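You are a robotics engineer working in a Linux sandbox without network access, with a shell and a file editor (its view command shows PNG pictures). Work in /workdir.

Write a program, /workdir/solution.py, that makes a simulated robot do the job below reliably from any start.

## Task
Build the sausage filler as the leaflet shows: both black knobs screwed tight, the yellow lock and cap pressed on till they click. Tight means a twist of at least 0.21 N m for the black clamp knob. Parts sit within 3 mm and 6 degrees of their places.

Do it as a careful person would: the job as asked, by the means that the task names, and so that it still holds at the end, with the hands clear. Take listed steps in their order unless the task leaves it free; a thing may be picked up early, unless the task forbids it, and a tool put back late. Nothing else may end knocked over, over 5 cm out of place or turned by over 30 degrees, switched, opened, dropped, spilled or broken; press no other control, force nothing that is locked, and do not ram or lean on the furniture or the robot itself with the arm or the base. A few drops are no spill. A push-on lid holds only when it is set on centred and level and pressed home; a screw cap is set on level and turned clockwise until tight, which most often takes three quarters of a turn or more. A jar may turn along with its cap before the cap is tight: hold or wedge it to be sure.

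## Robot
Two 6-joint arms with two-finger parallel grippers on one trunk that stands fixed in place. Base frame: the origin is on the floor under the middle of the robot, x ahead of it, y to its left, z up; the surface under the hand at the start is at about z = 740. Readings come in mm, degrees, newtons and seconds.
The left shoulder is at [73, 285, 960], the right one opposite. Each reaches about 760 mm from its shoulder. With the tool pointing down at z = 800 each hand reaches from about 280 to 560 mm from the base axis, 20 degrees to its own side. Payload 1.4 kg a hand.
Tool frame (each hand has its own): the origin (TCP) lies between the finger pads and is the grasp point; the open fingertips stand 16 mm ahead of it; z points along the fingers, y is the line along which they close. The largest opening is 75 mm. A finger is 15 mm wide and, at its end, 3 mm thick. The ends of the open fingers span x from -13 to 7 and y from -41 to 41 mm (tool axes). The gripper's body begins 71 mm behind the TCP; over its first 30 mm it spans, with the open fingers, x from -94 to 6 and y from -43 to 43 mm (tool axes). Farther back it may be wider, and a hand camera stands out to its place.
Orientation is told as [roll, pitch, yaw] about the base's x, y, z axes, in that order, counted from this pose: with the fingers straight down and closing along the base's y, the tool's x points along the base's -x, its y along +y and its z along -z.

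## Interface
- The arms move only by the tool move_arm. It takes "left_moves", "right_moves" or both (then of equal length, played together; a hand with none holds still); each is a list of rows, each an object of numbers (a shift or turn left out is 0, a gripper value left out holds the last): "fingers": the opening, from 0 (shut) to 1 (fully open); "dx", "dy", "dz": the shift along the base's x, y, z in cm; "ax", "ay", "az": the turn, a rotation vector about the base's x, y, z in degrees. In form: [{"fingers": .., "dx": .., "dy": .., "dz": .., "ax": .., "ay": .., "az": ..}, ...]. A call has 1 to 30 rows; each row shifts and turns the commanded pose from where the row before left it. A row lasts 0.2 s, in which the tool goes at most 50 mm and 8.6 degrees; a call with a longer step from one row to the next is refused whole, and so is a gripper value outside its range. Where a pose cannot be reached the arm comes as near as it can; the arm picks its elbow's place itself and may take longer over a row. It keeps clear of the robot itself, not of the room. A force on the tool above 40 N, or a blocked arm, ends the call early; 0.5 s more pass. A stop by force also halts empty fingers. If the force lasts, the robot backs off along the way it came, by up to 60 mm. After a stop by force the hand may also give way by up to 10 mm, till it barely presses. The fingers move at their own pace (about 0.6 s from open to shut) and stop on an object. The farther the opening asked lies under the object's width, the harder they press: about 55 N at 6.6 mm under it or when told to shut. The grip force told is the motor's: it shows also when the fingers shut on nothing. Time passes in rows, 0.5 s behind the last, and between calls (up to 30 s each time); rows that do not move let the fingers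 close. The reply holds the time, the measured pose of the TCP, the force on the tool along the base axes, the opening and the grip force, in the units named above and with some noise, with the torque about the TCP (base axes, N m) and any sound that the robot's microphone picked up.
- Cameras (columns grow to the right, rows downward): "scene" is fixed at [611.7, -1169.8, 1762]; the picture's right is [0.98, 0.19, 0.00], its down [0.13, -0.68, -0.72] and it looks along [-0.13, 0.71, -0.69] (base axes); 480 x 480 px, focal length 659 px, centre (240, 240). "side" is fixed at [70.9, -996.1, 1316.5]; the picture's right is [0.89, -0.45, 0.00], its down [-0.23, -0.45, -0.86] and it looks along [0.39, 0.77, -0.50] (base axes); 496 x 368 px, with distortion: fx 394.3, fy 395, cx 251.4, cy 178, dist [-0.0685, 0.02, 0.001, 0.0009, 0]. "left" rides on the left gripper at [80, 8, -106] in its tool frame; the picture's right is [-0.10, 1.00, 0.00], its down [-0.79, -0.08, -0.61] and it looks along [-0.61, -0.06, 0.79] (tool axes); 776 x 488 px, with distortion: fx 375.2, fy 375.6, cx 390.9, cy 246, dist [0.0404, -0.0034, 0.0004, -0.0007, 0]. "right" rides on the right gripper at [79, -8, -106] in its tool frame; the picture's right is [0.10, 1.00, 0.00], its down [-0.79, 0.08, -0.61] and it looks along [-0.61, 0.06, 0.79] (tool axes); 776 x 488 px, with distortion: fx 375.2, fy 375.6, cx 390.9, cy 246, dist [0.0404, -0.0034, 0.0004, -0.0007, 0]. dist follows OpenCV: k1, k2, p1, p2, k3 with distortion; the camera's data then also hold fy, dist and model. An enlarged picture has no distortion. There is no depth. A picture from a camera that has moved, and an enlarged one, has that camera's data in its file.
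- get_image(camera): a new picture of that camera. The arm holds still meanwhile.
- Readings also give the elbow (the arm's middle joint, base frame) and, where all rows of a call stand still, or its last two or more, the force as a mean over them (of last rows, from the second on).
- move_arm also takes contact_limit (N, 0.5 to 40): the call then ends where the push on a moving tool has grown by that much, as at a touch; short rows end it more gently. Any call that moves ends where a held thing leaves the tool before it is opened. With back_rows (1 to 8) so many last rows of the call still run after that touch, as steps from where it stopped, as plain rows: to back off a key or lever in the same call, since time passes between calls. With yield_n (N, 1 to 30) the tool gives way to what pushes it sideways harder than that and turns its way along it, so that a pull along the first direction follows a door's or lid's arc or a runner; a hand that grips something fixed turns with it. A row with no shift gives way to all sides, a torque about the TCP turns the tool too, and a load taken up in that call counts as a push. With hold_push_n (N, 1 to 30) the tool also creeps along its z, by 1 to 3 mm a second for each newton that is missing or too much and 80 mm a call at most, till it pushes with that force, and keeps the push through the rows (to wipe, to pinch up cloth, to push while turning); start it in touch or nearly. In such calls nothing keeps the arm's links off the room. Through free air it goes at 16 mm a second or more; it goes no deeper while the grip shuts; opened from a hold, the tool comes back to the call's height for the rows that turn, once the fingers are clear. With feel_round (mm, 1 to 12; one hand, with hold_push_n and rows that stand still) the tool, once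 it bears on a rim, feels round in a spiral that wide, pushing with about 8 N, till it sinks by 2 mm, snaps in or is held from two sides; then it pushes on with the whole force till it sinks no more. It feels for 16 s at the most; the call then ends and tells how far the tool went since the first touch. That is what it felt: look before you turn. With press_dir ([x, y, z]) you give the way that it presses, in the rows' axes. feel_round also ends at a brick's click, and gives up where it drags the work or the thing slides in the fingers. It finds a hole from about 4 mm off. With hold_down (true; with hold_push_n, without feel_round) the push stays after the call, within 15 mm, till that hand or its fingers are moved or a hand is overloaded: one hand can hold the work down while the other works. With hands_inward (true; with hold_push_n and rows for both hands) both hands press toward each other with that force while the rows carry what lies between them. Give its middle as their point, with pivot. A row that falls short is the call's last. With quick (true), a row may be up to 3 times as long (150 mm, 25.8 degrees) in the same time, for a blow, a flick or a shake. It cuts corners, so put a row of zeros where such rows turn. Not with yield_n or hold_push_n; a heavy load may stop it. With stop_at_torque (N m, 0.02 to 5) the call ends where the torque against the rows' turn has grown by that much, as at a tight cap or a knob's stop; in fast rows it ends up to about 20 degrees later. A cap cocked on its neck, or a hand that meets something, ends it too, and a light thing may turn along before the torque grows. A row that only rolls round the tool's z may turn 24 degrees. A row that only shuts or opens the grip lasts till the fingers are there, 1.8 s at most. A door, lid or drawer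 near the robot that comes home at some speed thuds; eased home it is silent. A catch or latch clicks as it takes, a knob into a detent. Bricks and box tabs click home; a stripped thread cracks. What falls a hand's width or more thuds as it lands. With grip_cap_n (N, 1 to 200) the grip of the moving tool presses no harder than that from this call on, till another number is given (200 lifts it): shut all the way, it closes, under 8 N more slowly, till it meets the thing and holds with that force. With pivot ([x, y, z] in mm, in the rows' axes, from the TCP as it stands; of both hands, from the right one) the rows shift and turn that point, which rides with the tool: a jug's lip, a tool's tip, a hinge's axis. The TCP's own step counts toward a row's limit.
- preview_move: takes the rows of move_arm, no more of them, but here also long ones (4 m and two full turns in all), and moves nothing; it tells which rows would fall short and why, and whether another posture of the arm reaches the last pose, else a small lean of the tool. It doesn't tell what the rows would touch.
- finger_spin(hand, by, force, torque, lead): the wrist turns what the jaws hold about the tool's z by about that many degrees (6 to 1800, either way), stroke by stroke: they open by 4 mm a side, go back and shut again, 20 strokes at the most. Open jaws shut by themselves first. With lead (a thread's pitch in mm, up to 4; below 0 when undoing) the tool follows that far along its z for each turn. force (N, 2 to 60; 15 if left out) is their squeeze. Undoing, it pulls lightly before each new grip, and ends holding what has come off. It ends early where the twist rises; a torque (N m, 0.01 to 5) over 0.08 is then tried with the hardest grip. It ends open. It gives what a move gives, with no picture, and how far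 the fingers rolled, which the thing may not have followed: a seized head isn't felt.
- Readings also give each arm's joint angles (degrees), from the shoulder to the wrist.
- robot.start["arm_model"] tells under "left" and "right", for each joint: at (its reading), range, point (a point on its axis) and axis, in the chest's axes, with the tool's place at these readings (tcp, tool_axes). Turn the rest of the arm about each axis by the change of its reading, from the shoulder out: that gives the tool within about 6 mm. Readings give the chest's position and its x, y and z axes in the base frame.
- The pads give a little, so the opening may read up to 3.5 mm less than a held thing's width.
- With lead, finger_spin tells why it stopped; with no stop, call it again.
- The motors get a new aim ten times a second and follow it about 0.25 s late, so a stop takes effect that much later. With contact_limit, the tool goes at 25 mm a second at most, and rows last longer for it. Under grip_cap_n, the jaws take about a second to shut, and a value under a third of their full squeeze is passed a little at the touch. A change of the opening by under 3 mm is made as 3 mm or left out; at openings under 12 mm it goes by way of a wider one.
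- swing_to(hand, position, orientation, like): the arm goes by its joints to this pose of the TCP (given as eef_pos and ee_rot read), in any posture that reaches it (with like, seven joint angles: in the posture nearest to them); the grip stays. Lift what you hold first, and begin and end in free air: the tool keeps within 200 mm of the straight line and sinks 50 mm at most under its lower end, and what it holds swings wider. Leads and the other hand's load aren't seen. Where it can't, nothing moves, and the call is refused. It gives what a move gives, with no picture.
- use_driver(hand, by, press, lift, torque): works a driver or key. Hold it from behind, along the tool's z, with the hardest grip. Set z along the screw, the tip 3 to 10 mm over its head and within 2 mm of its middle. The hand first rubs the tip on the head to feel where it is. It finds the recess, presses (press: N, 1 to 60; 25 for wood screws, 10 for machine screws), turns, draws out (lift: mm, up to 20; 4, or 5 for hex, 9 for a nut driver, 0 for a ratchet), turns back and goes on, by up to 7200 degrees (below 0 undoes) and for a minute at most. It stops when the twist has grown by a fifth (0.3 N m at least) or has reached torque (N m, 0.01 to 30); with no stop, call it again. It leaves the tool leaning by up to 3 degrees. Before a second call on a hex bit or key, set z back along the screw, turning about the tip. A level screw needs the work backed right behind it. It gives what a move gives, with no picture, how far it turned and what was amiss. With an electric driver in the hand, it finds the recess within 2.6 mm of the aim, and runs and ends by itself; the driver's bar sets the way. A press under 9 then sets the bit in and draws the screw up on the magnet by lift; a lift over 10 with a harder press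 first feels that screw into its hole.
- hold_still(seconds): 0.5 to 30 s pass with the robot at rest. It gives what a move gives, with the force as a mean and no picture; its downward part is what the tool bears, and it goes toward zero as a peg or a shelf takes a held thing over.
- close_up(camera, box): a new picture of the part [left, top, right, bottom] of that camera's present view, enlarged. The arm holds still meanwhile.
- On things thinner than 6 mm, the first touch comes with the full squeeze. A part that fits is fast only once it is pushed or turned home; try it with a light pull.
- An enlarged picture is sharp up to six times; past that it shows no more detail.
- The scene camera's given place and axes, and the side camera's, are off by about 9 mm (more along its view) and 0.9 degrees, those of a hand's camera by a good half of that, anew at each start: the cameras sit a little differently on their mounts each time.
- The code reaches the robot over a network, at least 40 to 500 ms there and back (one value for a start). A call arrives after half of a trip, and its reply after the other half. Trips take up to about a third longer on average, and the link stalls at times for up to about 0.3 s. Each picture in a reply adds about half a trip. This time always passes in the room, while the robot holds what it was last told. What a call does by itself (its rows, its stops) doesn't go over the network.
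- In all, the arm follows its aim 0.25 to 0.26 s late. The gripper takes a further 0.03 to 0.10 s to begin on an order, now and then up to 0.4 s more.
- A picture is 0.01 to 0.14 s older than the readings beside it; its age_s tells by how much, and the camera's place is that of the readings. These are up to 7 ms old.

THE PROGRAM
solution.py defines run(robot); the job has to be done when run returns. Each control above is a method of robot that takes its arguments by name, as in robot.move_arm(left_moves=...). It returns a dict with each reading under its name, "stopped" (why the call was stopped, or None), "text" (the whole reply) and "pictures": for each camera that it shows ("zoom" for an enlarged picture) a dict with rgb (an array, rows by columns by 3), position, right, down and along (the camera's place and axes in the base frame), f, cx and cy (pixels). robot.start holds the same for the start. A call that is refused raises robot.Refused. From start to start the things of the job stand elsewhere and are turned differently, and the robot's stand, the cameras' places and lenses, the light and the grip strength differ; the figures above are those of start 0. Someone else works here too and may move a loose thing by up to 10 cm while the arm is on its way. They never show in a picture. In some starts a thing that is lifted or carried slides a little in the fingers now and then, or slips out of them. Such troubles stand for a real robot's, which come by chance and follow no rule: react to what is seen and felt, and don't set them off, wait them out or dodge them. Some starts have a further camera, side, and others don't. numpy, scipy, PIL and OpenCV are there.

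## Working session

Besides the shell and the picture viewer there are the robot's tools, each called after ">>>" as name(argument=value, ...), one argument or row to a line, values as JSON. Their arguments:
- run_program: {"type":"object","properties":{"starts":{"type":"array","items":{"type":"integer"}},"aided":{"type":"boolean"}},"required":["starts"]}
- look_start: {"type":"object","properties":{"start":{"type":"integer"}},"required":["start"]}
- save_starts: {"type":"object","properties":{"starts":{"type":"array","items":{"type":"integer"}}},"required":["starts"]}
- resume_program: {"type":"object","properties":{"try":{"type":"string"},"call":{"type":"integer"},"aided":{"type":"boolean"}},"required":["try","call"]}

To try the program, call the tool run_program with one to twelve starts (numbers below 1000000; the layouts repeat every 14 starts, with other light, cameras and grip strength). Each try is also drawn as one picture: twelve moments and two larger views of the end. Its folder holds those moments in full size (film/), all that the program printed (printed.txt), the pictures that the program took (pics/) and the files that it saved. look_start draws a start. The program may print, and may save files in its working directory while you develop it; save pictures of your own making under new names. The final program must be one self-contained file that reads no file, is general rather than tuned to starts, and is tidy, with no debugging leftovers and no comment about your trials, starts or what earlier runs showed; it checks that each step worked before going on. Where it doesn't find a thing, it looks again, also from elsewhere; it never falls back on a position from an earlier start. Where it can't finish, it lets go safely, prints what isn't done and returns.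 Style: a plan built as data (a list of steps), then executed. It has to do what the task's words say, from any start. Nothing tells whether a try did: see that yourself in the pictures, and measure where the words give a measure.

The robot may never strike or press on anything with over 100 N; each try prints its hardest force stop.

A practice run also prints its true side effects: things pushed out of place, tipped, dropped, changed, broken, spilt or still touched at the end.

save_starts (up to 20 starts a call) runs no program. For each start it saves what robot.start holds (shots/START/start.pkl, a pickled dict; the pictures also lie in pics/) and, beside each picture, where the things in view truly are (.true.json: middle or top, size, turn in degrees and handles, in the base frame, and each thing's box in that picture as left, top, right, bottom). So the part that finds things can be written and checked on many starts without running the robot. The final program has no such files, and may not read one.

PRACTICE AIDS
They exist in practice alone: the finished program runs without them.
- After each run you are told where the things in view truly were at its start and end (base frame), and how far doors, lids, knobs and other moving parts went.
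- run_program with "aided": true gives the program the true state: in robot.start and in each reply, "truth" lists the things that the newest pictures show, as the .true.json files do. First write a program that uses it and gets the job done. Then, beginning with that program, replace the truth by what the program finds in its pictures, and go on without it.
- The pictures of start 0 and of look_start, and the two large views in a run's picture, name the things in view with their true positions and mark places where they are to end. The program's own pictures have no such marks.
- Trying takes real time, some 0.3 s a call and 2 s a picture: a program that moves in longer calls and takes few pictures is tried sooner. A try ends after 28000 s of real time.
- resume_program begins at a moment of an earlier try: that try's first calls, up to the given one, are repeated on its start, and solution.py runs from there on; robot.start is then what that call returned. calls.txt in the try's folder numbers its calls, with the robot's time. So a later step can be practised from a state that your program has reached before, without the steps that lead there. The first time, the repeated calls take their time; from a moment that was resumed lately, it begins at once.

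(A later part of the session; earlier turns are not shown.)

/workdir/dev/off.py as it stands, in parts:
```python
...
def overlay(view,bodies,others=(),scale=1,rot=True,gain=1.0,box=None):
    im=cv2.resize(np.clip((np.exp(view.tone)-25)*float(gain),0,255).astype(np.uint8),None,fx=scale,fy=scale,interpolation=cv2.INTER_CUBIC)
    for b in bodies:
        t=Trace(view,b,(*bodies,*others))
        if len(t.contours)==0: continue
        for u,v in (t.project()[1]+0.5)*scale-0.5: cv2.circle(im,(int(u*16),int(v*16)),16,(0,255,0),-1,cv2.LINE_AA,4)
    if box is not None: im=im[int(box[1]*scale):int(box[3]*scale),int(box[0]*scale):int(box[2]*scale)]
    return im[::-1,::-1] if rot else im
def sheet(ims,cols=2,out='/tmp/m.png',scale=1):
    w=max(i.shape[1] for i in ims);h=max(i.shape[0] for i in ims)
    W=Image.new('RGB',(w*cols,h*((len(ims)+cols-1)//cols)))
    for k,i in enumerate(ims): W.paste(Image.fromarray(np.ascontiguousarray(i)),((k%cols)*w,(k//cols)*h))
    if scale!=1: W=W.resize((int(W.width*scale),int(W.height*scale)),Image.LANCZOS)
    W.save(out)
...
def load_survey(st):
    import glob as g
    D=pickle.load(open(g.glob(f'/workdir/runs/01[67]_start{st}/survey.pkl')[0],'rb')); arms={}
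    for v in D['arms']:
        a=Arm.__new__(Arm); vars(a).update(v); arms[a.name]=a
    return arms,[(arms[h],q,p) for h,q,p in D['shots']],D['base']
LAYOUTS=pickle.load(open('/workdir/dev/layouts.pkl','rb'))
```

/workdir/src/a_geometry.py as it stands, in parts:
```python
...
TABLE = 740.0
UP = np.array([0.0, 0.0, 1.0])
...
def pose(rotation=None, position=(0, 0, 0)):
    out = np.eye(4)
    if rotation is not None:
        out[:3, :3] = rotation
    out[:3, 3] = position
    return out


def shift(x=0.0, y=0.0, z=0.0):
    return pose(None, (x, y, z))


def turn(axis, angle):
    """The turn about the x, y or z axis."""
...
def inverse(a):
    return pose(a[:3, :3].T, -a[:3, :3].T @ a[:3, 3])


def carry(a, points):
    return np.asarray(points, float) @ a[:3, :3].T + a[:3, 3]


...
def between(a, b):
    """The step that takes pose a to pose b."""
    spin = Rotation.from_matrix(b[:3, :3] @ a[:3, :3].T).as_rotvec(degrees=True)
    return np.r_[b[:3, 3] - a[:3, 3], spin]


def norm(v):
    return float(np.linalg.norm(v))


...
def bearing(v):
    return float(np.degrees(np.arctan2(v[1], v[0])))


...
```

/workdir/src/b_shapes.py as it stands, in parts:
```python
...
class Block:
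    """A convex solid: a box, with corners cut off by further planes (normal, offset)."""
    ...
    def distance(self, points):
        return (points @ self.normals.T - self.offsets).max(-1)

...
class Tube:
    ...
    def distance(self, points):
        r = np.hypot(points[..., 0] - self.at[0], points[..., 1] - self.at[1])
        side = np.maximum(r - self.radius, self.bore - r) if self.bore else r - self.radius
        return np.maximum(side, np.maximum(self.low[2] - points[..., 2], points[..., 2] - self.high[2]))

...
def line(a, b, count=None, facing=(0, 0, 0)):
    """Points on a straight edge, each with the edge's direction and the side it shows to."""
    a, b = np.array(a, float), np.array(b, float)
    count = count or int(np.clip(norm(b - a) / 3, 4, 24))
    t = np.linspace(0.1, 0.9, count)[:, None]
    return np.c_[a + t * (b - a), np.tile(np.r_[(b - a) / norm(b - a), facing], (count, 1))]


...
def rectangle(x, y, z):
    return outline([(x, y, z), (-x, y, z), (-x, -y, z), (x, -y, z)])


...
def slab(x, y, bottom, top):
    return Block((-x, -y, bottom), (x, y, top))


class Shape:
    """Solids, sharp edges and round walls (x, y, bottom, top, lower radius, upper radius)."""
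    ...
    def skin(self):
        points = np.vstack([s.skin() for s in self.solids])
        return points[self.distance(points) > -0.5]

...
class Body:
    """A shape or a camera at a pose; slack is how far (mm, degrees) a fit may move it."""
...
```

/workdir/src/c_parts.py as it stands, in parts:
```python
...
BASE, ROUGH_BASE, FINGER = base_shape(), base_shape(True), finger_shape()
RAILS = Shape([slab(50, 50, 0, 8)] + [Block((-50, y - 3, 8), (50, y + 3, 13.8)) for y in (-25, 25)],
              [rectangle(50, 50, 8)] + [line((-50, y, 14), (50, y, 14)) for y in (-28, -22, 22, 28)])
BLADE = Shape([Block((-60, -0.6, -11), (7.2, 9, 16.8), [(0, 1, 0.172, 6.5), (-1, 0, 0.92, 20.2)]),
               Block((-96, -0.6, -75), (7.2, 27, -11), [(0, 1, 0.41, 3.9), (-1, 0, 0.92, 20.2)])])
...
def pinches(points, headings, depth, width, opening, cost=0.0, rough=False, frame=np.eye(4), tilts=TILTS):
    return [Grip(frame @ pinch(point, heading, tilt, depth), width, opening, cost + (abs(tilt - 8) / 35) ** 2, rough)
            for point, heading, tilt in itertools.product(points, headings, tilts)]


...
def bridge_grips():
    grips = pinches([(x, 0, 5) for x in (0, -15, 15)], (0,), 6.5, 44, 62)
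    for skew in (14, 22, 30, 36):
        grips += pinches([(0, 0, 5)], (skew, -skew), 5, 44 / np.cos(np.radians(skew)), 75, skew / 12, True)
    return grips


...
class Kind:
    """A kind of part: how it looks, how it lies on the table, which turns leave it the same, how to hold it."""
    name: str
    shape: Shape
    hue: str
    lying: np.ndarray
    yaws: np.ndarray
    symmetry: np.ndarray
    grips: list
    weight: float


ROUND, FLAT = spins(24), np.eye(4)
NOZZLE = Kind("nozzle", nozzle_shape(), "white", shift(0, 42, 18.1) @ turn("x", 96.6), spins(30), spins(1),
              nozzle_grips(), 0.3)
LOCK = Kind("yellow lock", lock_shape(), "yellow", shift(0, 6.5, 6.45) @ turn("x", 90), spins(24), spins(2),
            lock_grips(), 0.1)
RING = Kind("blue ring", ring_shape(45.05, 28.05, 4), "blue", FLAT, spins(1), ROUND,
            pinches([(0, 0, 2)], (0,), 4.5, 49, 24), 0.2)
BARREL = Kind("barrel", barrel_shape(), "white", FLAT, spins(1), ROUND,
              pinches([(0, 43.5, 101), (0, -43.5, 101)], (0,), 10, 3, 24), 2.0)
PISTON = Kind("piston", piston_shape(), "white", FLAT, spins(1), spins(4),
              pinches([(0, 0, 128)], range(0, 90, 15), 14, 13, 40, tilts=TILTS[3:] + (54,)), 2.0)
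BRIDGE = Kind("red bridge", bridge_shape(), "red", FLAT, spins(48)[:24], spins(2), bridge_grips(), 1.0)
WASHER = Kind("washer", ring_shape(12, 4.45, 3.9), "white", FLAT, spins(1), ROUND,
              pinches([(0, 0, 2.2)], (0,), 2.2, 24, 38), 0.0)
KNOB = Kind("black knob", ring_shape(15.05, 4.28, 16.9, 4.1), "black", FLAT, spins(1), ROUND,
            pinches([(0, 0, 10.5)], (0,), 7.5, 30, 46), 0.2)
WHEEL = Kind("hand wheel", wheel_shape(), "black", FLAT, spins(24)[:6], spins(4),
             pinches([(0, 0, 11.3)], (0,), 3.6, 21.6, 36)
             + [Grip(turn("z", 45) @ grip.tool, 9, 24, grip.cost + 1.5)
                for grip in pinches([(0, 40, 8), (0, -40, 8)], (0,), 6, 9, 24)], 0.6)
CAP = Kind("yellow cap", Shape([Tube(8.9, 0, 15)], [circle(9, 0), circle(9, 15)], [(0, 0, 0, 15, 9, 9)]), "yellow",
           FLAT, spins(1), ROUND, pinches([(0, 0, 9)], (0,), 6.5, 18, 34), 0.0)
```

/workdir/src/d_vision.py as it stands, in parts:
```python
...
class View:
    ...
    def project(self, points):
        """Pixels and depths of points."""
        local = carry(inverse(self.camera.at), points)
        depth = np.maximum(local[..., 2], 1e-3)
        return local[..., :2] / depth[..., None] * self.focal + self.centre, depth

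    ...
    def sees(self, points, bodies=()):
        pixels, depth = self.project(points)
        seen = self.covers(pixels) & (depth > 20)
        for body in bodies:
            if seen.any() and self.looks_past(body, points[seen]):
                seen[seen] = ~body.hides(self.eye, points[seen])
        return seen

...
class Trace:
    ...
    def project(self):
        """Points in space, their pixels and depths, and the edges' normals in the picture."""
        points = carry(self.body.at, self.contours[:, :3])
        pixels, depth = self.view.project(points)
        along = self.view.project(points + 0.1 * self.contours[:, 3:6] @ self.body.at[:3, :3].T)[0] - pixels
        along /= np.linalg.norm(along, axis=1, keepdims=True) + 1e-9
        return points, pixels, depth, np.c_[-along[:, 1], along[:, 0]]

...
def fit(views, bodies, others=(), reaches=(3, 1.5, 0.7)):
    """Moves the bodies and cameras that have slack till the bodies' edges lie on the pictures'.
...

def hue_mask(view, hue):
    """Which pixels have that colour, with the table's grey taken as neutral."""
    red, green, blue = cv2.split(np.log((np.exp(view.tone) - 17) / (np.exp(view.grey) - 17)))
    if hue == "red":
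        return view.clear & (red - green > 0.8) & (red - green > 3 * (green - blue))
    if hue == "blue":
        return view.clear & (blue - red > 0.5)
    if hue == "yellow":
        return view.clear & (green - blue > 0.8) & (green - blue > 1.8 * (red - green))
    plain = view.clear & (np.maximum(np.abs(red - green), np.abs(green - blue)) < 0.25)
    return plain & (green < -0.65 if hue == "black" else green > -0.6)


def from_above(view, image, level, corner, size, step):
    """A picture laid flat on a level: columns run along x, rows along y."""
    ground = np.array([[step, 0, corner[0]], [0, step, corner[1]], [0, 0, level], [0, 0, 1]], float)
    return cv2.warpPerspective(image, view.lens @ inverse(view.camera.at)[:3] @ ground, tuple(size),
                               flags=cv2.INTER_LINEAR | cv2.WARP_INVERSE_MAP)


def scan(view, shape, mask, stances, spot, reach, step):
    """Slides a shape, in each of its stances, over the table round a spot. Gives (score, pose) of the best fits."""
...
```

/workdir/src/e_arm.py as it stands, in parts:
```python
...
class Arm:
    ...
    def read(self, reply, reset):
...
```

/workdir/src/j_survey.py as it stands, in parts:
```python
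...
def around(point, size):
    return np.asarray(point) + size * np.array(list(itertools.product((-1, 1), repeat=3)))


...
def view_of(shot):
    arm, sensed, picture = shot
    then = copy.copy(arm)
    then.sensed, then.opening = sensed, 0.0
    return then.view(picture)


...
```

```bash
cd /workdir && export OMP_NUM_THREADS=1 OPENBLAS_NUM_THREADS=1
python3 - <<'EOF'
import re
s=open('src/d_vision.py').read()
old=s[s.index("\n\n\n\ndef hue_mask"):s.index("def from_above")]
new='''


def hue_mask(view, hue):
    """Which pixels have that colour, with the table's grey taken as neutral."""
    red, green, blue = cv2.split(np.log((np.exp(view.tone) - 17) / (np.exp(view.grey) - 17)))
    warm, mellow = red - green, green - blue
    tint = np.maximum(np.abs(warm), np.abs(mellow))
    tests = {"red": lambda: (warm > 0.75) & (warm > 3 * mellow),
             "blue": lambda: warm + mellow < -0.4,
             "yellow": lambda: (mellow > 0.5) & (warm < 0.27 * mellow),
             "wood": lambda: (mellow > 0.18) & (warm > 0.25 * mellow) & (warm < 0.9 * mellow),
             "black": lambda: (tint < 0.25) & (green < -0.65),
             "white": lambda: (tint < 0.2) & (green > -0.6),
             "grey": lambda: (tint < 0.15) & (green > -0.9)}
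    return view.clear & tests[hue]()


'''
s=s.replace(old,new); open('src/d_vision.py','w').write(s)

s=open('src/c_parts.py').read()
s=s.replace('''RAILS = Shape([slab(50, 50, 0, 8)] + [Block((-50, y - 3, 8), (50, y + 3, 13.8)) for y in (-25, 25)],
              [rectangle(50, 50, 8)] + [line((-50, y, 14), (50, y, 14)) for y in (-28, -22, 22, 28)])
''','''SEAL_BOARD = Shape([slab(50, 50, 0, 8)] + [Block((-50, y - 3, 8), (50, y + 3, 13.8)) for y in (-25, 25)],
                   [rectangle(50, 50, 8)] + [line((-50, y, 14), (50, y, 14)) for y in (-28, -22, 22, 28)])
BRIDGE_REST = Shape([slab(75, 28, 0, 8)] + [Block((x - 3, -28, 8), (x + 3, 28, 15.8)) for x in (-48, 48)])
LEAFLET = Shape([Block((0, -210, 0), (195, 210, 265), [(-2, 0, 1, 0)])])
''')
s=s.replace('''    grips: list
    weight: float
''','''    grips: list
    weight: float
    count: int = 1
    perch: float = 0.0
''')
s=s.replace('''pinches([(0, 0, 2)], (0,), 4.5, 49, 24), 0.2)''','''pinches([(0, 0, 2)], (0,), 4.5, 49, 24), 0.2, perch=14)''')
s=s.replace('''bridge_grips(), 1.0)''','''bridge_grips(), 1.0,
              perch=16)''')
s=s.replace('''2.2, 24, 38), 0.0)''','''2.2, 24, 38), 0.0, 2)''').replace('''7.5, 30, 46), 0.2)''','''7.5, 30, 46), 0.2, 2)''')
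s+='''KINDS = (BRIDGE, RING, WHEEL, BARREL, PISTON, NOZZLE, LOCK, KNOB, CAP, WASHER)
'''
open('src/c_parts.py','w').write(s)
EOF
git init -q 2>/dev/null; cat > .gitignore <<'EOF'
runs/
shots/
start0/
*.pkl
EOF
cat > src/k_scene.py <<'EOF'


# ---------------------------------------------------------------- what stands where

CELL, CORNER, CELLS = 4.0, np.array([100.0, -800.0]), (225, 400)
GROUND = np.dstack([*np.meshgrid(*(low + CELL * np.arange(n) for low, n in zip(CORNER, CELLS))),
                    np.full(CELLS[::-1], TABLE)])


def on_map(image, points):
    cells = np.rint((np.asarray(points)[..., :2] - CORNER) / CELL).astype(int).clip(0, np.subtract(CELLS, 1))
    return image[cells[..., 1], cells[..., 0]]


def morph(mask, operation, size):
    disc = cv2.getStructuringElement(cv2.MORPH_ELLIPSE, (size, size))
    return cv2.morphologyEx(mask.astype(np.uint8), operation, disc) > 0


def floor_maps(shots):
    """For each cell of the table: how far the pictures agree that it is bare, and that it bears wood."""
    bare, wood, seen = np.zeros((3, *CELLS[::-1]))
    for shot in shots:
        view = view_of(shot)
        edges = cv2.morphologyEx(cv2.GaussianBlur(view.tone[..., 1], (0, 0), 1), cv2.MORPH_GRADIENT, np.ones((3, 3)))
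        plain = morph(hue_mask(view, "grey") & (edges < 0.065), cv2.MORPH_OPEN, 7)
        weight = (view.project(GROUND)[1] > 50) * (300 / np.linalg.norm(GROUND - view.eye, axis=2)) ** 3
        for total, mask, level in ((bare, plain, 0), (wood, hue_mask(view, "wood"), 7), (seen, view.clear, 0)):
            total += weight * from_above(view, mask.astype(np.float32), TABLE + level, CORNER, CELLS, CELL)
    return bare / (seen + 1e-3), wood / (seen + 1e-3)


def table_top(bare):
    """The cells of the table: the largest bare patch and all that stands in it."""
    patches = cv2.findContours(morph(bare > 0.6, cv2.MORPH_OPEN, 7).astype(np.uint8), cv2.RETR_EXTERNAL,
                               cv2.CHAIN_APPROX_SIMPLE)[0]
    top = cv2.drawContours(np.zeros(bare.shape, np.uint8), [max(patches, key=cv2.contourArea)], 0, 1, -1)
    return morph(top, cv2.MORPH_CLOSE, 31)


def find_leaflet(bare):
    """The leaflet: a straight foot with bare table before it and print behind it."""
    dark, reach, best = (1 - bare).astype(np.float32), 64, (-1, None)
    offsets = np.dstack(np.meshgrid(*[CELL * np.arange(-reach, reach + 1)] * 2))
    for yaw in range(-70, 71, 2):
        depth, along = np.moveaxis(offsets @ turn("z", yaw)[:2, :2], 2, 0)
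        strips = [((depth > low) & (depth < high) & (np.abs(along) < 210)).astype(np.float32)
                  for low, high in ((-24, -10), (-4, 4), (10, 110))]
        before, foot, behind = (cv2.filter2D(dark, -1, strip / strip.sum()) for strip in strips)
        score = (foot - before) * np.minimum(np.minimum(behind, 0.9 - behind), 0.3)
        row, column = np.unravel_index(score.argmax(), score.shape)
        if score[row, column] > best[0]:
            best = (score[row, column], shift(*GROUND[row, column]) @ turn("z", yaw))
    return Body(LEAFLET, best[1])


class Part(Body):
    """A part of the filler; its seat is its pose on the base once it is built in."""

    def __init__(self, kind, at):
        super().__init__(kind.shape, at)
        self.kind, self.seat = kind, None


def judge(view, mask, kind, at, others, play=3.0):
    """Fits a lying part to a view. Gives the edges' support, the share of the part in view, and the pose."""
    body = Body(kind.shape, at, (play, play, 0.7, 1, 1, 6))
    skin = body.skin[::len(kind.shape.skin) // 150 + 1]
    share = view.sees(skin, others).mean()
    if share < 0.4:
        return 0.0, 0.0, at
    support = fit([view], [body], others, (play, 1.5))[0][0]
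    skin = carry(body.at @ inverse(at), skin)
    pixels = view.project(skin[view.sees(skin, (body, *others))])[0].astype(int)
    hue = mask[pixels[:, 1], pixels[:, 0]].mean() if len(pixels) else 0.0
    return support * min(hue / 0.55, 1), share, body.at


def spot_parts(view, mask, kind, stances, spot, reach, others):
    """The poses round a spot at which one view may show such a part, with their support."""
    found, tried = [], []
    step = float(np.clip(kind.shape.reach / 12, 1.5, 3))
    for score, at in scan(view, kind.shape, mask.astype(np.uint8), stances, spot, reach, step)[:40]:
        if len(tried) < 3 and score > 0.2 and all(norm(between(at, old) * (1, 1, 1, .3, .3, .3)) > 12 for old in tried):
            tried.append(at)
            support, _, at = judge(view, mask, kind, at, others)
            found += [(support, at)] * (support > 0.45)
    return found


def lying(kind, level):
    return shift(z=TABLE + level) @ kind.yaws @ kind.lying


def find_parts(shots, kinds, spots, others):
    """Looks for parts round these spots in all pictures. Gives (merit, kind, pose) of those that several bear out."""
    reach, sights, guesses = 56, [], []
    corners = np.array([around((*spot, TABLE + 20), np.array([reach, reach, 20])) for spot in spots])
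    for shot in shots:
        view = view_of(shot)
        seen = view.sees(corners.reshape(-1, 3), others).reshape(len(spots), -1).mean(1)
        sights.append((seen > 0.3) * np.sqrt(seen) / np.linalg.norm(corners.mean(1) - view.eye, axis=1))
    for shot, sight in zip(shots, sights):
        view = view_of(shot)
        masks = {hue: hue_mask(view, hue) for hue in {kind.hue for kind in kinds}}
        for spot, kind in itertools.product(spots[(sight > 0) & (sight >= np.sort(sights, 0)[-3])], kinds):
            for support, at in spot_parts(view, masks[kind.hue], kind, lying(kind, kind.perch), spot, reach, others):
                guesses.append((support, kind, at))
    kept = []
    for _, kind, at in sorted(guesses, key=lambda guess: -guess[0]):
        if all(old is not kind or norm((at - place)[:3] @ np.r_[kind.shape.middle, 1]) > 6 for old, place in kept):
            kept.append((kind, at))
    merits = np.zeros((len(kept), 2))
    for shot in shots:
        view = view_of(shot)
        masks = {hue: hue_mask(view, hue) for hue in {kind.hue for kind in kinds}}
        for merit, (kind, at) in zip(merits, kept):
            support, share, _ = judge(view, masks[kind.hue], kind, at, others)
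            merit += share * (300 / norm(at[:3, 3] - view.eye)) ** 2 * np.array([support, 1])
    return [(total / (weight + 0.15), kind, at) for (total, weight), (kind, at) in zip(merits, kept)]
EOF
cat > dev/t8.py <<'EOF'
exec(open('dev/off.py').read())
NAMES={'nozzle':'filling nozzle','yellow lock':'yellow nozzle lock','blue ring':'blue sealing ring','barrel':'filler barrel','piston':'piston','red bridge':'red bridge','washer':'nylon washer','black knob':'black clamp knob','hand wheel':'hand wheel','yellow cap':'yellow spindle cap'}
for st in map(int,sys.argv[1:]):
    arms,shots,base=load_survey(st); t0=time.process_time()
    bare,wood=floor_maps(shots); top=table_top(bare); leaf=find_leaflet(bare); t1=time.process_time()
    B=Body(BASE,base)
    marks=morph((bare<0.75)&top&(leaf.distance(GROUND+2*UP)>0)&(B.distance(GROUND+8*UP)>8),cv2.MORPH_OPEN,2)
    spots=np.unique(np.round(GROUND[marks][:,:2]/100)*100,axis=0)
    spots=spots[np.minimum(*[np.linalg.norm(spots-(60,s*300),axis=1) for s in (1,-1)])<790]
    F=find_parts(shots,KINDS,spots,[B,leaf]); print('start',st,'leaf',leaf.at[:2,3],round(bearing(leaf.at[:,0])),len(spots),'spots',len(F),'guesses %.1f %.1f'%(t1-t0,time.process_time()-t1))
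    for k in KINDS:
        T=[np.array(t['centre']) for t in LAYOUTS[st] if t['name']==NAMES[k.name]]
        f=sorted([(m,min(norm((carry(at,k.shape.middle)-c)[:2]) for c in T)) for m,kk,at in F if kk is k],reverse=True)[:k.count+2]
        print('   %-11s'%k.name,' '.join('%.2f/%.0f'%x for x in f), 'BAD' if len(f)<k.count or max(x[1] for x in f[:k.count])>12 else '')
EOF
python3 dev/t8.py 0 12
```

```text
Traceback (most recent call last):
  File "/workdir/dev/t8.py", line 10, in <module>
    F=find_parts(shots,KINDS,spots,[B,leaf]); print('start',st,'leaf',leaf.at[:2,3],round(bearing(leaf.at[:,0])),len(spots),'spots',len(F),'guesses %.1f %.1f'%(t1-t0,time.process_time()-t1))
  File "/workdir/src/k_scene.py", line 107, in find_parts
    for support, at in spot_parts(view, masks[kind.hue], kind, lying(kind, kind.perch), spot, reach, others):
                       ~~~~~~~~~~^^^^^^^^^^^^^^^^^^^^^^^^^^^^^^^^^^^^^^^^^^^^^^^^^^^^^^^^^^^^^^^^^^^^^^^^^^^
  File "/workdir/src/k_scene.py", line 87, in spot_parts
    found += [(support, at)] * (support > 0.45)
             ~~~~~~~~~~~~~~~~^~~~~~~~~~~~~~~~~~
TypeError: can't multiply sequence by non-int of type 'numpy.bool'
```

```bash
cd /workdir && export OMP_NUM_THREADS=1 OPENBLAS_NUM_THREADS=1
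python3 - <<'EOF'
s=open('src/k_scene.py').read()
s=s.replace("            found += [(support, at)] * (support > 0.45)\n    return found","            found.append((support, at))\n    return [item for item in found if item[0] > 0.45]")
open('src/k_scene.py','w').write(s)
EOF
python3 dev/t8.py 0 & python3 dev/t8.py 12; wait
```

```text
start 12 leaf [ 680. -372.] -14 50 spots 35 guesses 1.9 32.3
   red bridge  0.29/6 
   blue ring   0.76/2 
   hand wheel  0.72/5 
   barrel      0.51/5 
   piston      0.68/0 
   nozzle      0.77/4 0.36/446 0.25/51 
   yellow lock 0.67/2 
   black knob  0.84/6 0.64/3 0.38/221 0.38/237 
   yellow cap  0.45/443 BAD
   washer      0.67/4 0.64/0 0.35/282 0.31/495 
start 0 leaf [ 704. -212.] -8 58 spots 32 guesses 1.8 33.8
   red bridge   BAD
   blue ring   0.71/3 
   hand wheel  0.69/4 
   barrel      0.53/3 0.48/5 0.22/275 
   piston      0.60/1 
   nozzle      0.45/3 0.33/21 0.28/40 
   yellow lock 0.59/2 
   black knob  0.82/3 0.76/4 0.40/358 0.35/331 
   yellow cap  0.55/2 
   washer      0.70/4 0.68/4 0.32/745 0.29/753 
```

```bash
cd /workdir && export OMP_NUM_THREADS=1 OPENBLAS_NUM_THREADS=1
cat > /tmp/a.py <<'EOF'
exec(open('dev/off.py').read())
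ims=[]
for st,name,kind in ((0,'red bridge',BRIDGE),(12,'yellow spindle cap',CAP),(0,'filler barrel',BARREL)):
    arms,shots,base=load_survey(st)
    t=[t for t in LAYOUTS[st] if t['name']==name][0]; at=shift(*t['centre'][:2],TABLE+kind.perch)@turn('z',t['yaw'])
    n=0
    for i,s in enumerate(shots):
        v=view_of(s); m=hue_mask(v,kind.hue); sup,share,a=judge(v,m,kind,at,[Body(BASE,base)])
        if share>0:
            b=Body(kind.shape,a); s0=fit([v],[b],[],(1,))
            print(st,i,'%.2f %.2f'%(sup,share),s0,between(at,a),[round(x[0],2) for x in scan(v,kind.shape,m.astype(np.uint8),lying(kind,kind.perch),at[:2,3]+20,56,3.)[:3]])
            c=v.project(b.middle)[0]; r=70
            if n<5:
                im=overlay(v,[b],scale=3,rot=False); im[...,2][cv2.resize(m.astype(np.uint8),None,fx=3,fy=3)>0]//=2
                ims.append(cv2.getRectSubPix(im,(380,300),tuple(c*3))); n+=1
sheet(ims,5)
EOF
python3 /tmp/a.py
```

```text
0 1 0.81 0.77 [(0.8594209199404397, 136)] [-0.34 -1.7   0.    0.25  0.14  1.14] [0.37, 0.36, 0.28]
0 7 0.70 0.96 [(0.9264946007877904, 185)] [ 1.36 -2.6  -0.24  0.35 -0.13  0.57] [0.43, 0.41, 0.31]
0 8 0.91 0.52 [(0.8960851112386375, 87)] [-0.2   2.09 -0.4  -0.42 -0.14  0.11] [0.27, 0.25, 0.24]
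0 9 0.03 0.99 [(0.6441033959293295, 200)] [ 0.92  0.42  1.57 -2.99 -1.2  -0.69] [0.52, 0.49, 0.33]
12 10 0.79 0.67 [(0.8355276367809193, 67)] [-0.48 -0.73 -0.02  0.14 -0.04  0.  ] [0.33, 0.22]
12 12 0.65 0.69 [(0.6723360087035315, 67)] [-2.31  2.03 -0.35  0.08 -0.17  0.01] [0.22, 0.12]
0 1 0.67 1.00 [(0.6764139885861351, 275)] [ 0.71 -0.86 -0.33  0.13 -0.33  0.18] [0.62, 0.12]
0 3 0.69 1.00 [(0.6960979210894431, 278)] [ 0.92 -2.7   0.33 -0.69  0.27 -0.13] [0.76]
0 6 0.63 1.00 [(0.6318852026468385, 279)] [-2.57  0.99 -0.89  0.61  0.82  0.74] [0.62, 0.32, 0.16]
0 7 0.68 0.92 [(0.664354459115643, 261)] [-1.41 -3.82 -0.6  -0.79  0.55  1.05] [0.51, 0.2, 0.13]
0 8 0.77 0.56 [(0.7689000552557277, 165)] [ 1.2   0.69 -0.26 -0.34 -0.73 -0.08] [0.32, 0.18, 0.16]
0 10 0.65 0.81 [(0.6707799721890414, 181)] [ 0.78 -1.8  -0.56 -0.33 -0.35  2.72] [0.42]
0 13 0.62 0.92 [(0.6093742131424948, 272)] [ 0.13 -3.66 -0.17 -0.08 -0.08  0.02] [0.51, 0.22]
```

View /tmp/m.png

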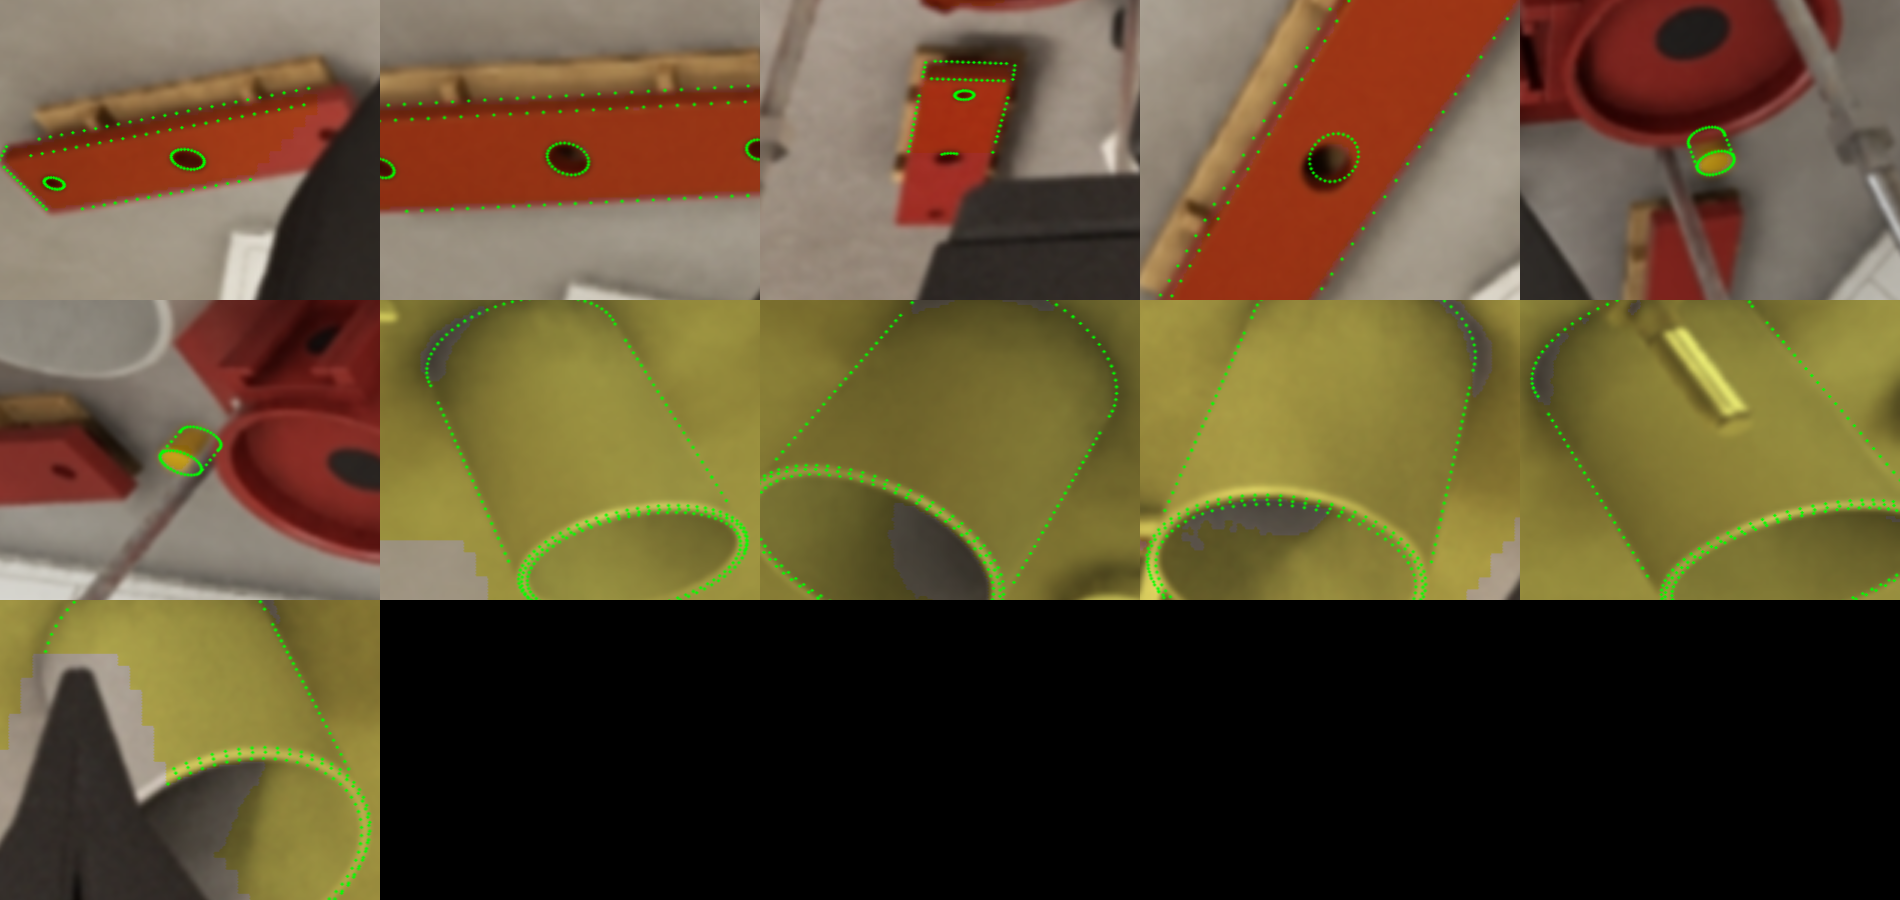

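```bash
cd /workdir && export OMP_NUM_THREADS=1 OPENBLAS_NUM_THREADS=1
python3 - <<'EOF'
s=open('src/b_shapes.py').read()
s=s.replace("        return points[self.distance(points) > -0.5]","        return np.random.default_rng(0).permutation(points[self.distance(points) > -0.5])")
open('src/b_shapes.py','w').write(s)
s=open('src/k_scene.py').read()
s=s.replace("skin = body.skin[::len(kind.shape.skin) // 150 + 1]","skin = carry(at, kind.shape.skin[:150])")
s=s.replace("play=3.0","play=5.0").replace("(play, 1.5))","(play, 2.5, 1.2))")
open('src/k_scene.py','w').write(s)
EOF
python3 -m cProfile -s cumtime dev/t8.py 0 | head -50
```

```text
start 0 leaf [ 704. -212.] -8 58 spots 39 guesses 2.0 44.1
   red bridge  0.79/3 0.41/16 0.41/235 
   blue ring   0.75/3 
   hand wheel  0.74/4 
   barrel      0.60/2 0.58/5 0.25/276 
   piston      0.60/5 
   nozzle      0.73/3 0.39/21 0.33/385 
   yellow lock 0.59/2 
   black knob  0.82/3 0.76/4 0.40/358 0.37/331 
   yellow cap  0.55/3 
   washer      0.70/4 0.68/4 0.33/753 0.32/745 
         13142403 function calls (13125773 primitive calls) in 48.561 seconds

   Ordered by: cumulative time

   ncalls  tottime  percall  cumtime  percall filename:lineno(function)
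    531/1    0.009    0.000   48.563   48.563 {built-in method builtins.exec}
        1    0.003    0.003   48.563   48.563 t8.py:1(<module>)
        1    0.025    0.025   45.710   45.710 k_scene.py:95(find_parts)
     1690    0.048    0.000   40.416    0.024 k_scene.py:79(spot_parts)
     1690    1.971    0.001   28.319    0.017 d_vision.py:211(scan)
     1424    0.042    0.000   14.792    0.010 k_scene.py:65(judge)
     9333   13.744    0.001   13.744    0.001 {matchTemplate}
     1020    0.519    0.001   13.126    0.013 d_vision.py:126(fit)
    16109    0.190    0.000    7.622    0.000 b_shapes.py:113(hides)
    14083    0.972    0.000    5.771    0.000 b_shapes.py:116(contours)
     3060    0.045    0.000    4.436    0.001 d_vision.py:81(__init__)
     6776    0.018    0.000    4.413    0.001 b_shapes.py:139(hides)
     5518    0.188    0.000    4.344    0.001 d_vision.py:59(sees)
    42634    0.664    0.000    4.192    0.000 b_shapes.py:65(line)
   368917    4.160    0.000    4.160    0.000 {method 'reduce' of 'numpy.ufunc' objects}
    41321    1.168    0.000    3.812    0.000 b_shapes.py:52(hides)
    24639    1.355    0.000    3.313    0.000 b_shapes.py:25(hides)
    10200    0.783    0.000    2.688    0.000 d_vision.py:112(misfit)
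   138343    1.718    0.000    2.479    0.000 _index_tricks_impl.py:344(__getitem__)
     3060    0.455    0.000    2.475    0.001 d_vision.py:95(search)
   207458    0.872    0.000    2.202    0.000 _linalg.py:2623(norm)
       56    0.001    0.000    2.088    0.037 j_survey.py:58(view_of)
       56    0.002    0.000    2.083    0.037 e_arm.py:119(view)
       72    0.005    0.000    1.681    0.023 __init__.py:1(<module>)
    10022    0.594    0.000    1.671    0.000 a_geometry.py:65(between)
    13260    0.265    0.000    1.513    0.000 d_vision.py:87(project)
       56    0.016    0.000    1.504    0.027 d_vision.py:32(screen)
   104891    0.090    0.000    1.389    0.000 {method 'sum' of 'numpy.ndarray' objects}
   104891    0.046    0.000    1.300    0.000 _methods.py:49(_sum)
    82642    1.199    0.000    1.199    0.000 b_shapes.py:58(inside)
        1    0.044    0.044    1.106    1.106 k_scene.py:41(find_leaflet)
     3960    0.041    0.000    1.078    0.000 d_vision.py:204(from_above)
      284    0.006    0.000    1.050    0.004 k_scene.py:49(<genexpr>)
      213    1.035    0.005    1.035    0.005 {filter2D}
```

```bash
cd /workdir && export OMP_NUM_THREADS=1 OPENBLAS_NUM_THREADS=1
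python3 - <<'EOF'
s=open('src/k_scene.py').read()
s=s[:s.index("def spot_parts(")]+'''def spot_parts(view, mask, kind, stances, spot, reach, others, least=0.2):
    """The poses round a spot at which one view may show such a part, with their support."""
    found, tried = [], []
    step = float(np.clip(kind.shape.reach / 12, 1.5, 3))
    for score, at in scan(view, kind.shape, mask.astype(np.uint8), stances, spot, reach, step)[:40]:
        if len(tried) < 3 and score > least and all(norm(between(at, old) * (1, 1, 1, .3, .3, .3)) > 12 for old in tried):
            tried.append(at)
            least = max(least, 0.7 * score)
            support, _, at = judge(view, mask, kind, at, others)
            found.append((support, at))
    return [item for item in found if item[0] > 0.45]


def lying(kind, level):
    return shift(z=TABLE + level) @ kind.yaws @ kind.lying


def find_parts(shots, stances, marks, others, depth):
    """Looks for the kinds of parts, in their stances, in the best few pictures of each marked patch of the table.

    Gives parts, each with how well all pictures bear it out.
    """
    spots, counts = np.unique(np.round(GROUND[marks][:, :2] / 100) * 100, axis=0, return_counts=True)
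    spots, sights, guesses = spots[counts > 5], [], []
    if not len(spots) or not stances:
        return []
    corners = np.array([around((*spot, TABLE + 20), np.array([50, 50, 20])) for spot in spots])
    for shot in shots:
        view = view_of(shot)
        seen = view.sees(corners.reshape(-1, 3), others).reshape(len(spots), -1).mean(1)
        sights.append(np.sqrt(seen) / np.linalg.norm(corners.mean(1) - view.eye, axis=1))
    for shot, sight in zip(shots, sights):
        view = view_of(shot)
        masks = {hue: hue_mask(view, hue) for hue in {kind.hue for kind in stances}}
        for spot, kind in itertools.product(spots[sight > np.sort(sights, 0)[-depth - 1]], stances):
            found = spot_parts(view, masks[kind.hue], kind, stances[kind], spot, 58, others)
            guesses += [(support, Part(kind, at)) for support, at in found]
    kept = []
    for _, part in sorted(guesses, key=lambda guess: -guess[0]):
        if all(old.kind is not part.kind or norm(old.middle - part.middle) > 6 for old in kept):
            kept.append(part)
    merits = np.zeros((len(kept), 2))
    for shot in shots:
        view = view_of(shot)
        masks = {hue: hue_mask(view, hue) for hue in {kind.hue for kind in stances}}
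        for merit, part in zip(merits, kept):
            support, share, _ = judge(view, masks[part.kind.hue], part.kind, part.at, others)
            merit += share * (300 / norm(part.middle - view.eye)) ** 2 * np.array([support, 1])
    return sorted(zip(merits[:, 0] / (merits[:, 1] + 0.1), kept), key=lambda item: -item[0])


def footprint(body, margin):
    """The cells of the table that lie under a body or near it."""
    cells = np.rint((body.skin[:, :2] - CORNER) / CELL).astype(np.int32)
    mask = cv2.fillConvexPoly(np.zeros(CELLS[::-1], np.uint8), cv2.convexHull(cells), 1)
    return morph(mask, cv2.MORPH_DILATE, 2 * int(margin / CELL) + 1)
'''
open('src/k_scene.py','w').write(s)
EOF
cat > dev/t8.py <<'EOF'
exec(open('dev/off.py').read())
NAMES={'nozzle':'filling nozzle','yellow lock':'yellow nozzle lock','blue ring':'blue sealing ring','barrel':'filler barrel','piston':'piston','red bridge':'red bridge','washer':'nylon washer','black knob':'black clamp knob','hand wheel':'hand wheel','yellow cap':'yellow spindle cap'}
for st in map(int,sys.argv[1:]):
    arms,shots,base=load_survey(st); t0=time.process_time()
    bare,wood=floor_maps(shots); top=table_top(bare); leaf=find_leaflet(bare); t1=time.process_time()
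    B=Body(BASE,base)
    near=np.minimum(*[np.linalg.norm(GROUND[...,:2]-(60,s*300),axis=2) for s in (1,-1)])<770
    marks=morph((bare<0.72)&morph(top,cv2.MORPH_ERODE,7)&near&~footprint(leaf,8)&~footprint(B,12),cv2.MORPH_OPEN,2)
    parts=[]; out=[]
    for kinds,depth in (((BRIDGE,RING,WHEEL,BARREL,PISTON,LOCK,KNOB,CAP),2),((NOZZLE,WASHER),3),(KINDS,8)):
        want={k:lying(k,k.perch) for k in kinds if sum(p.kind is k for p in parts)<k.count}
        F=find_parts(shots,want,marks,[B,leaf,*parts],depth)
        for m,p in F:
            T=[np.array(t['centre']) for t in LAYOUTS[st] if t['name']==NAMES[p.kind.name]]; e=min(norm((p.middle-c)[:2]) for c in T)
            free=all(min(q.distance(p.skin).min(),p.distance(q.skin).min())>-3 for q in parts)
            take=m>0.48 and free and sum(q.kind is p.kind for q in parts)<p.kind.count
            if take: parts.append(p); marks&=~footprint(p,14)
            if take or (m>0.38 and free): out.append('%s%s %.2f/%.0f%s'%('' if take else '(',p.kind.name.split()[-1],m,e,(' BAD' if e>12 else '') if take else ')'))
        if depth==2: marks&=~morph(wood>0.3,cv2.MORPH_DILATE,7)
        out.append('| %.0fs |'%(time.process_time()-t1))
    print('start',st,'leaf',leaf.at[:2,3],round(bearing(leaf.at[:,0])),len(parts),'parts',' '.join(out),flush=True)
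EOF
python3 dev/t8.py 0 1 2 3 4 5 6 & python3 dev/t8.py 7 8 9 10 11 12 13; wait
```

```text
start 7 leaf [ 788. -456.] 0 12 parts piston 0.79/5 bridge 0.78/4 ring 0.74/4 wheel 0.73/6 knob 0.72/6 knob 0.70/7 cap 0.64/3 lock 0.64/2 barrel 0.62/5 | 12s | washer 0.75/4 nozzle 0.75/6 washer 0.68/7 (washer 0.58/3) | 26s | | 26s |
start 0 leaf [ 704. -212.] -8 12 parts knob 0.85/3 bridge 0.82/3 knob 0.78/4 ring 0.77/3 wheel 0.76/4 barrel 0.67/1 piston 0.64/5 lock 0.60/2 cap 0.56/3 (bridge 0.42/235) | 14s | nozzle 0.74/3 washer 0.73/4 washer 0.71/4 | 30s | | 30s |
start 8 leaf [ 676. -292.] -6 12 parts bridge 0.83/3 knob 0.80/3 piston 0.77/2 ring 0.76/1 knob 0.74/3 wheel 0.70/5 lock 0.67/2 barrel 0.66/2 | 12s | nozzle 0.76/2 washer 0.75/2 washer 0.70/1 (washer 0.46/354) (nozzle 0.38/480) | 25s | cap 0.70/3 | 27s |
start 1 leaf [ 788. -140.] 0 12 parts knob 0.82/3 knob 0.82/2 bridge 0.78/2 piston 0.75/5 ring 0.73/6 wheel 0.71/3 lock 0.69/1 barrel 0.65/7 cap 0.61/3 | 12s | washer 0.74/2 washer 0.74/2 nozzle 0.68/2 (nozzle 0.41/104) (washer 0.40/74) (washer 0.40/129) (nozzle 0.39/104) (washer 0.38/129) | 26s | | 26s |
start 9 leaf [ 796. -248.] -2 11 parts knob 0.82/2 bridge 0.81/2 knob 0.75/0 wheel 0.75/2 ring 0.71/5 lock 0.67/1 barrel 0.57/2 | 13s | nozzle 0.77/1 washer 0.73/2 washer 0.71/1 (washer 0.45/6) | 30s | piston 0.63/5 (cap 0.47/4) (cap 0.45/4) | 35s |
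start 2 leaf [ 628. -416.] -6 11 parts bridge 0.81/6 ring 0.77/4 cap 0.76/4 piston 0.76/1 lock 0.69/6 wheel 0.67/7 barrel 0.66/2 knob 0.51/4 | 12s | washer 0.72/3 | 26s | washer 0.69/3 knob 0.49/4 (washer 0.40/10) (washer 0.39/254) | 52s |
start 10 leaf [ 760. -212.] 0 12 parts knob 0.86/1 knob 0.86/1 bridge 0.86/2 barrel 0.77/3 wheel 0.77/1 ring 0.75/2 piston 0.74/4 lock 0.67/4 cap 0.64/2 | 13s | washer 0.74/1 nozzle 0.74/3 washer 0.71/3 (washer 0.40/180) | 28s | | 28s |
start 3 leaf [ 696. -424.] -2 12 parts bridge 0.82/4 knob 0.78/5 knob 0.77/5 ring 0.76/4 wheel 0.74/8 barrel 0.69/1 piston 0.68/5 cap 0.64/6 (barrel 0.57/7) (lock 0.47/3) | 14s | washer 0.73/3 washer 0.69/6 nozzle 0.66/5 (washer 0.39/154) | 28s | lock 0.67/3 | 31s |
start 11 leaf [ 640. -492.] -6 11 parts bridge 0.82/3 wheel 0.76/5 ring 0.75/2 knob 0.71/1 piston 0.67/3 barrel 0.62/2 cap 0.61/4 | 13s | nozzle 0.82/1 washer 0.78/1 washer 0.73/6 | 28s | knob 0.72/1 | 31s |
start 4 leaf [ 780. -140.] -8 12 parts knob 0.85/2 knob 0.82/3 bridge 0.82/2 ring 0.77/2 lock 0.75/1 piston 0.75/2 wheel 0.74/1 barrel 0.67/3 cap 0.61/2 | 11s | nozzle 0.79/4 washer 0.75/2 washer 0.73/0 | 23s | | 23s |
start 12 leaf [ 680. -372.] -14 12 parts knob 0.87/6 bridge 0.82/3 ring 0.79/2 wheel 0.75/5 piston 0.71/0 knob 0.67/3 lock 0.62/2 barrel 0.57/4 | 11s | nozzle 0.80/4 washer 0.78/0 washer 0.70/4 (washer 0.41/220) | 26s | cap 0.55/1 | 28s |
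start 5 leaf [840.  48.] 36 11 parts ring 0.78/2 piston 0.74/4 knob 0.73/5 knob 0.72/2 bridge 0.68/3 barrel 0.64/2 wheel 0.60/4 lock 0.56/3 cap 0.50/2 | 12s | nozzle 0.81/1 washer 0.70/2 | 28s | | 32s |
start 13 leaf [ 696. -404.] 0 12 parts knob 0.85/2 bridge 0.82/1 knob 0.77/3 piston 0.75/2 ring 0.73/2 cap 0.73/2 lock 0.68/3 barrel 0.67/1 wheel 0.67/1 | 12s | washer 0.83/2 nozzle 0.81/2 washer 0.76/1 | 24s | | 24s |
start 6 leaf [ 692. -276.] 0 12 parts knob 0.82/3 cap 0.81/6 ring 0.78/2 bridge 0.73/3 wheel 0.71/1 knob 0.68/3 barrel 0.64/5 lock 0.61/2 (bridge 0.41/193) | 10s | nozzle 0.72/2 washer 0.70/5 washer 0.57/3 (washer 0.46/5) (washer 0.44/39) (washer 0.39/435) | 21s | piston 0.69/1 | 24s |
```

```bash
cd /workdir && export OMP_NUM_THREADS=1 OPENBLAS_NUM_THREADS=1
cat > /tmp/a.py <<'EOF'
exec(open('dev/off.py').read())
ims=[]
for st,name in ((2,'filling nozzle'),(11,'yellow nozzle lock'),(9,'yellow spindle cap')):
    arms,shots,base=load_survey(st)
    bare,wood=floor_maps(shots); top=table_top(bare); leaf=find_leaflet(bare); B=Body(BASE,base)
    near=np.minimum(*[np.linalg.norm(GROUND[...,:2]-(60,s*300),axis=2) for s in (1,-1)])<770
    marks=morph((bare<0.72)&morph(top,cv2.MORPH_ERODE,7)&near&~footprint(leaf,8)&~footprint(B,12),cv2.MORPH_OPEN,2)
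    ims.append((np.dstack([marks,bare*0.7,top*0.5+(wood>0.3)*0.5])*255).astype(np.uint8).transpose(1,0,2)[::-1,::-1])
    t=[t for t in LAYOUTS[st] if t['name']==name][0]; print(t['centre']); n=0
    V=[(norm(v.eye-t['centre']),i) for i,v in enumerate(map(view_of,shots)) if v.sees(np.array([t['centre']])).all()]
    for d,i in (sorted(V)*3)[:3]:
        v=view_of(shots[i]); c=v.project(np.array(t['centre']))[0]
        ims.append(cv2.resize(cv2.getRectSubPix(overlay(v,[],rot=False),(200,112),tuple(c)),None,fx=2,fy=2)[::-1,::-1])
    print(V)
sheet(ims,4)
EOF
python3 /tmp/a.py
```

```text
[223.0, -71.0, 753.0]
[(357.53286141320655, 1), (388.0932542372586, 3), (432.59028084940456, 10), (426.35009228242814, 12), (513.1058637352676, 13)]
[219.0, 112.0, 746.0]
[(487.65011109953855, 0), (463.3450314604622, 3), (351.2778134219065, 12)]
[402.0, -173.0, 748.0]
[(752.9741680845761, 0), (363.1222602596789, 5), (381.1040257241169, 7), (578.0582793118986, 8), (545.6148936395276, 12), (499.2128171791587, 13)]
```

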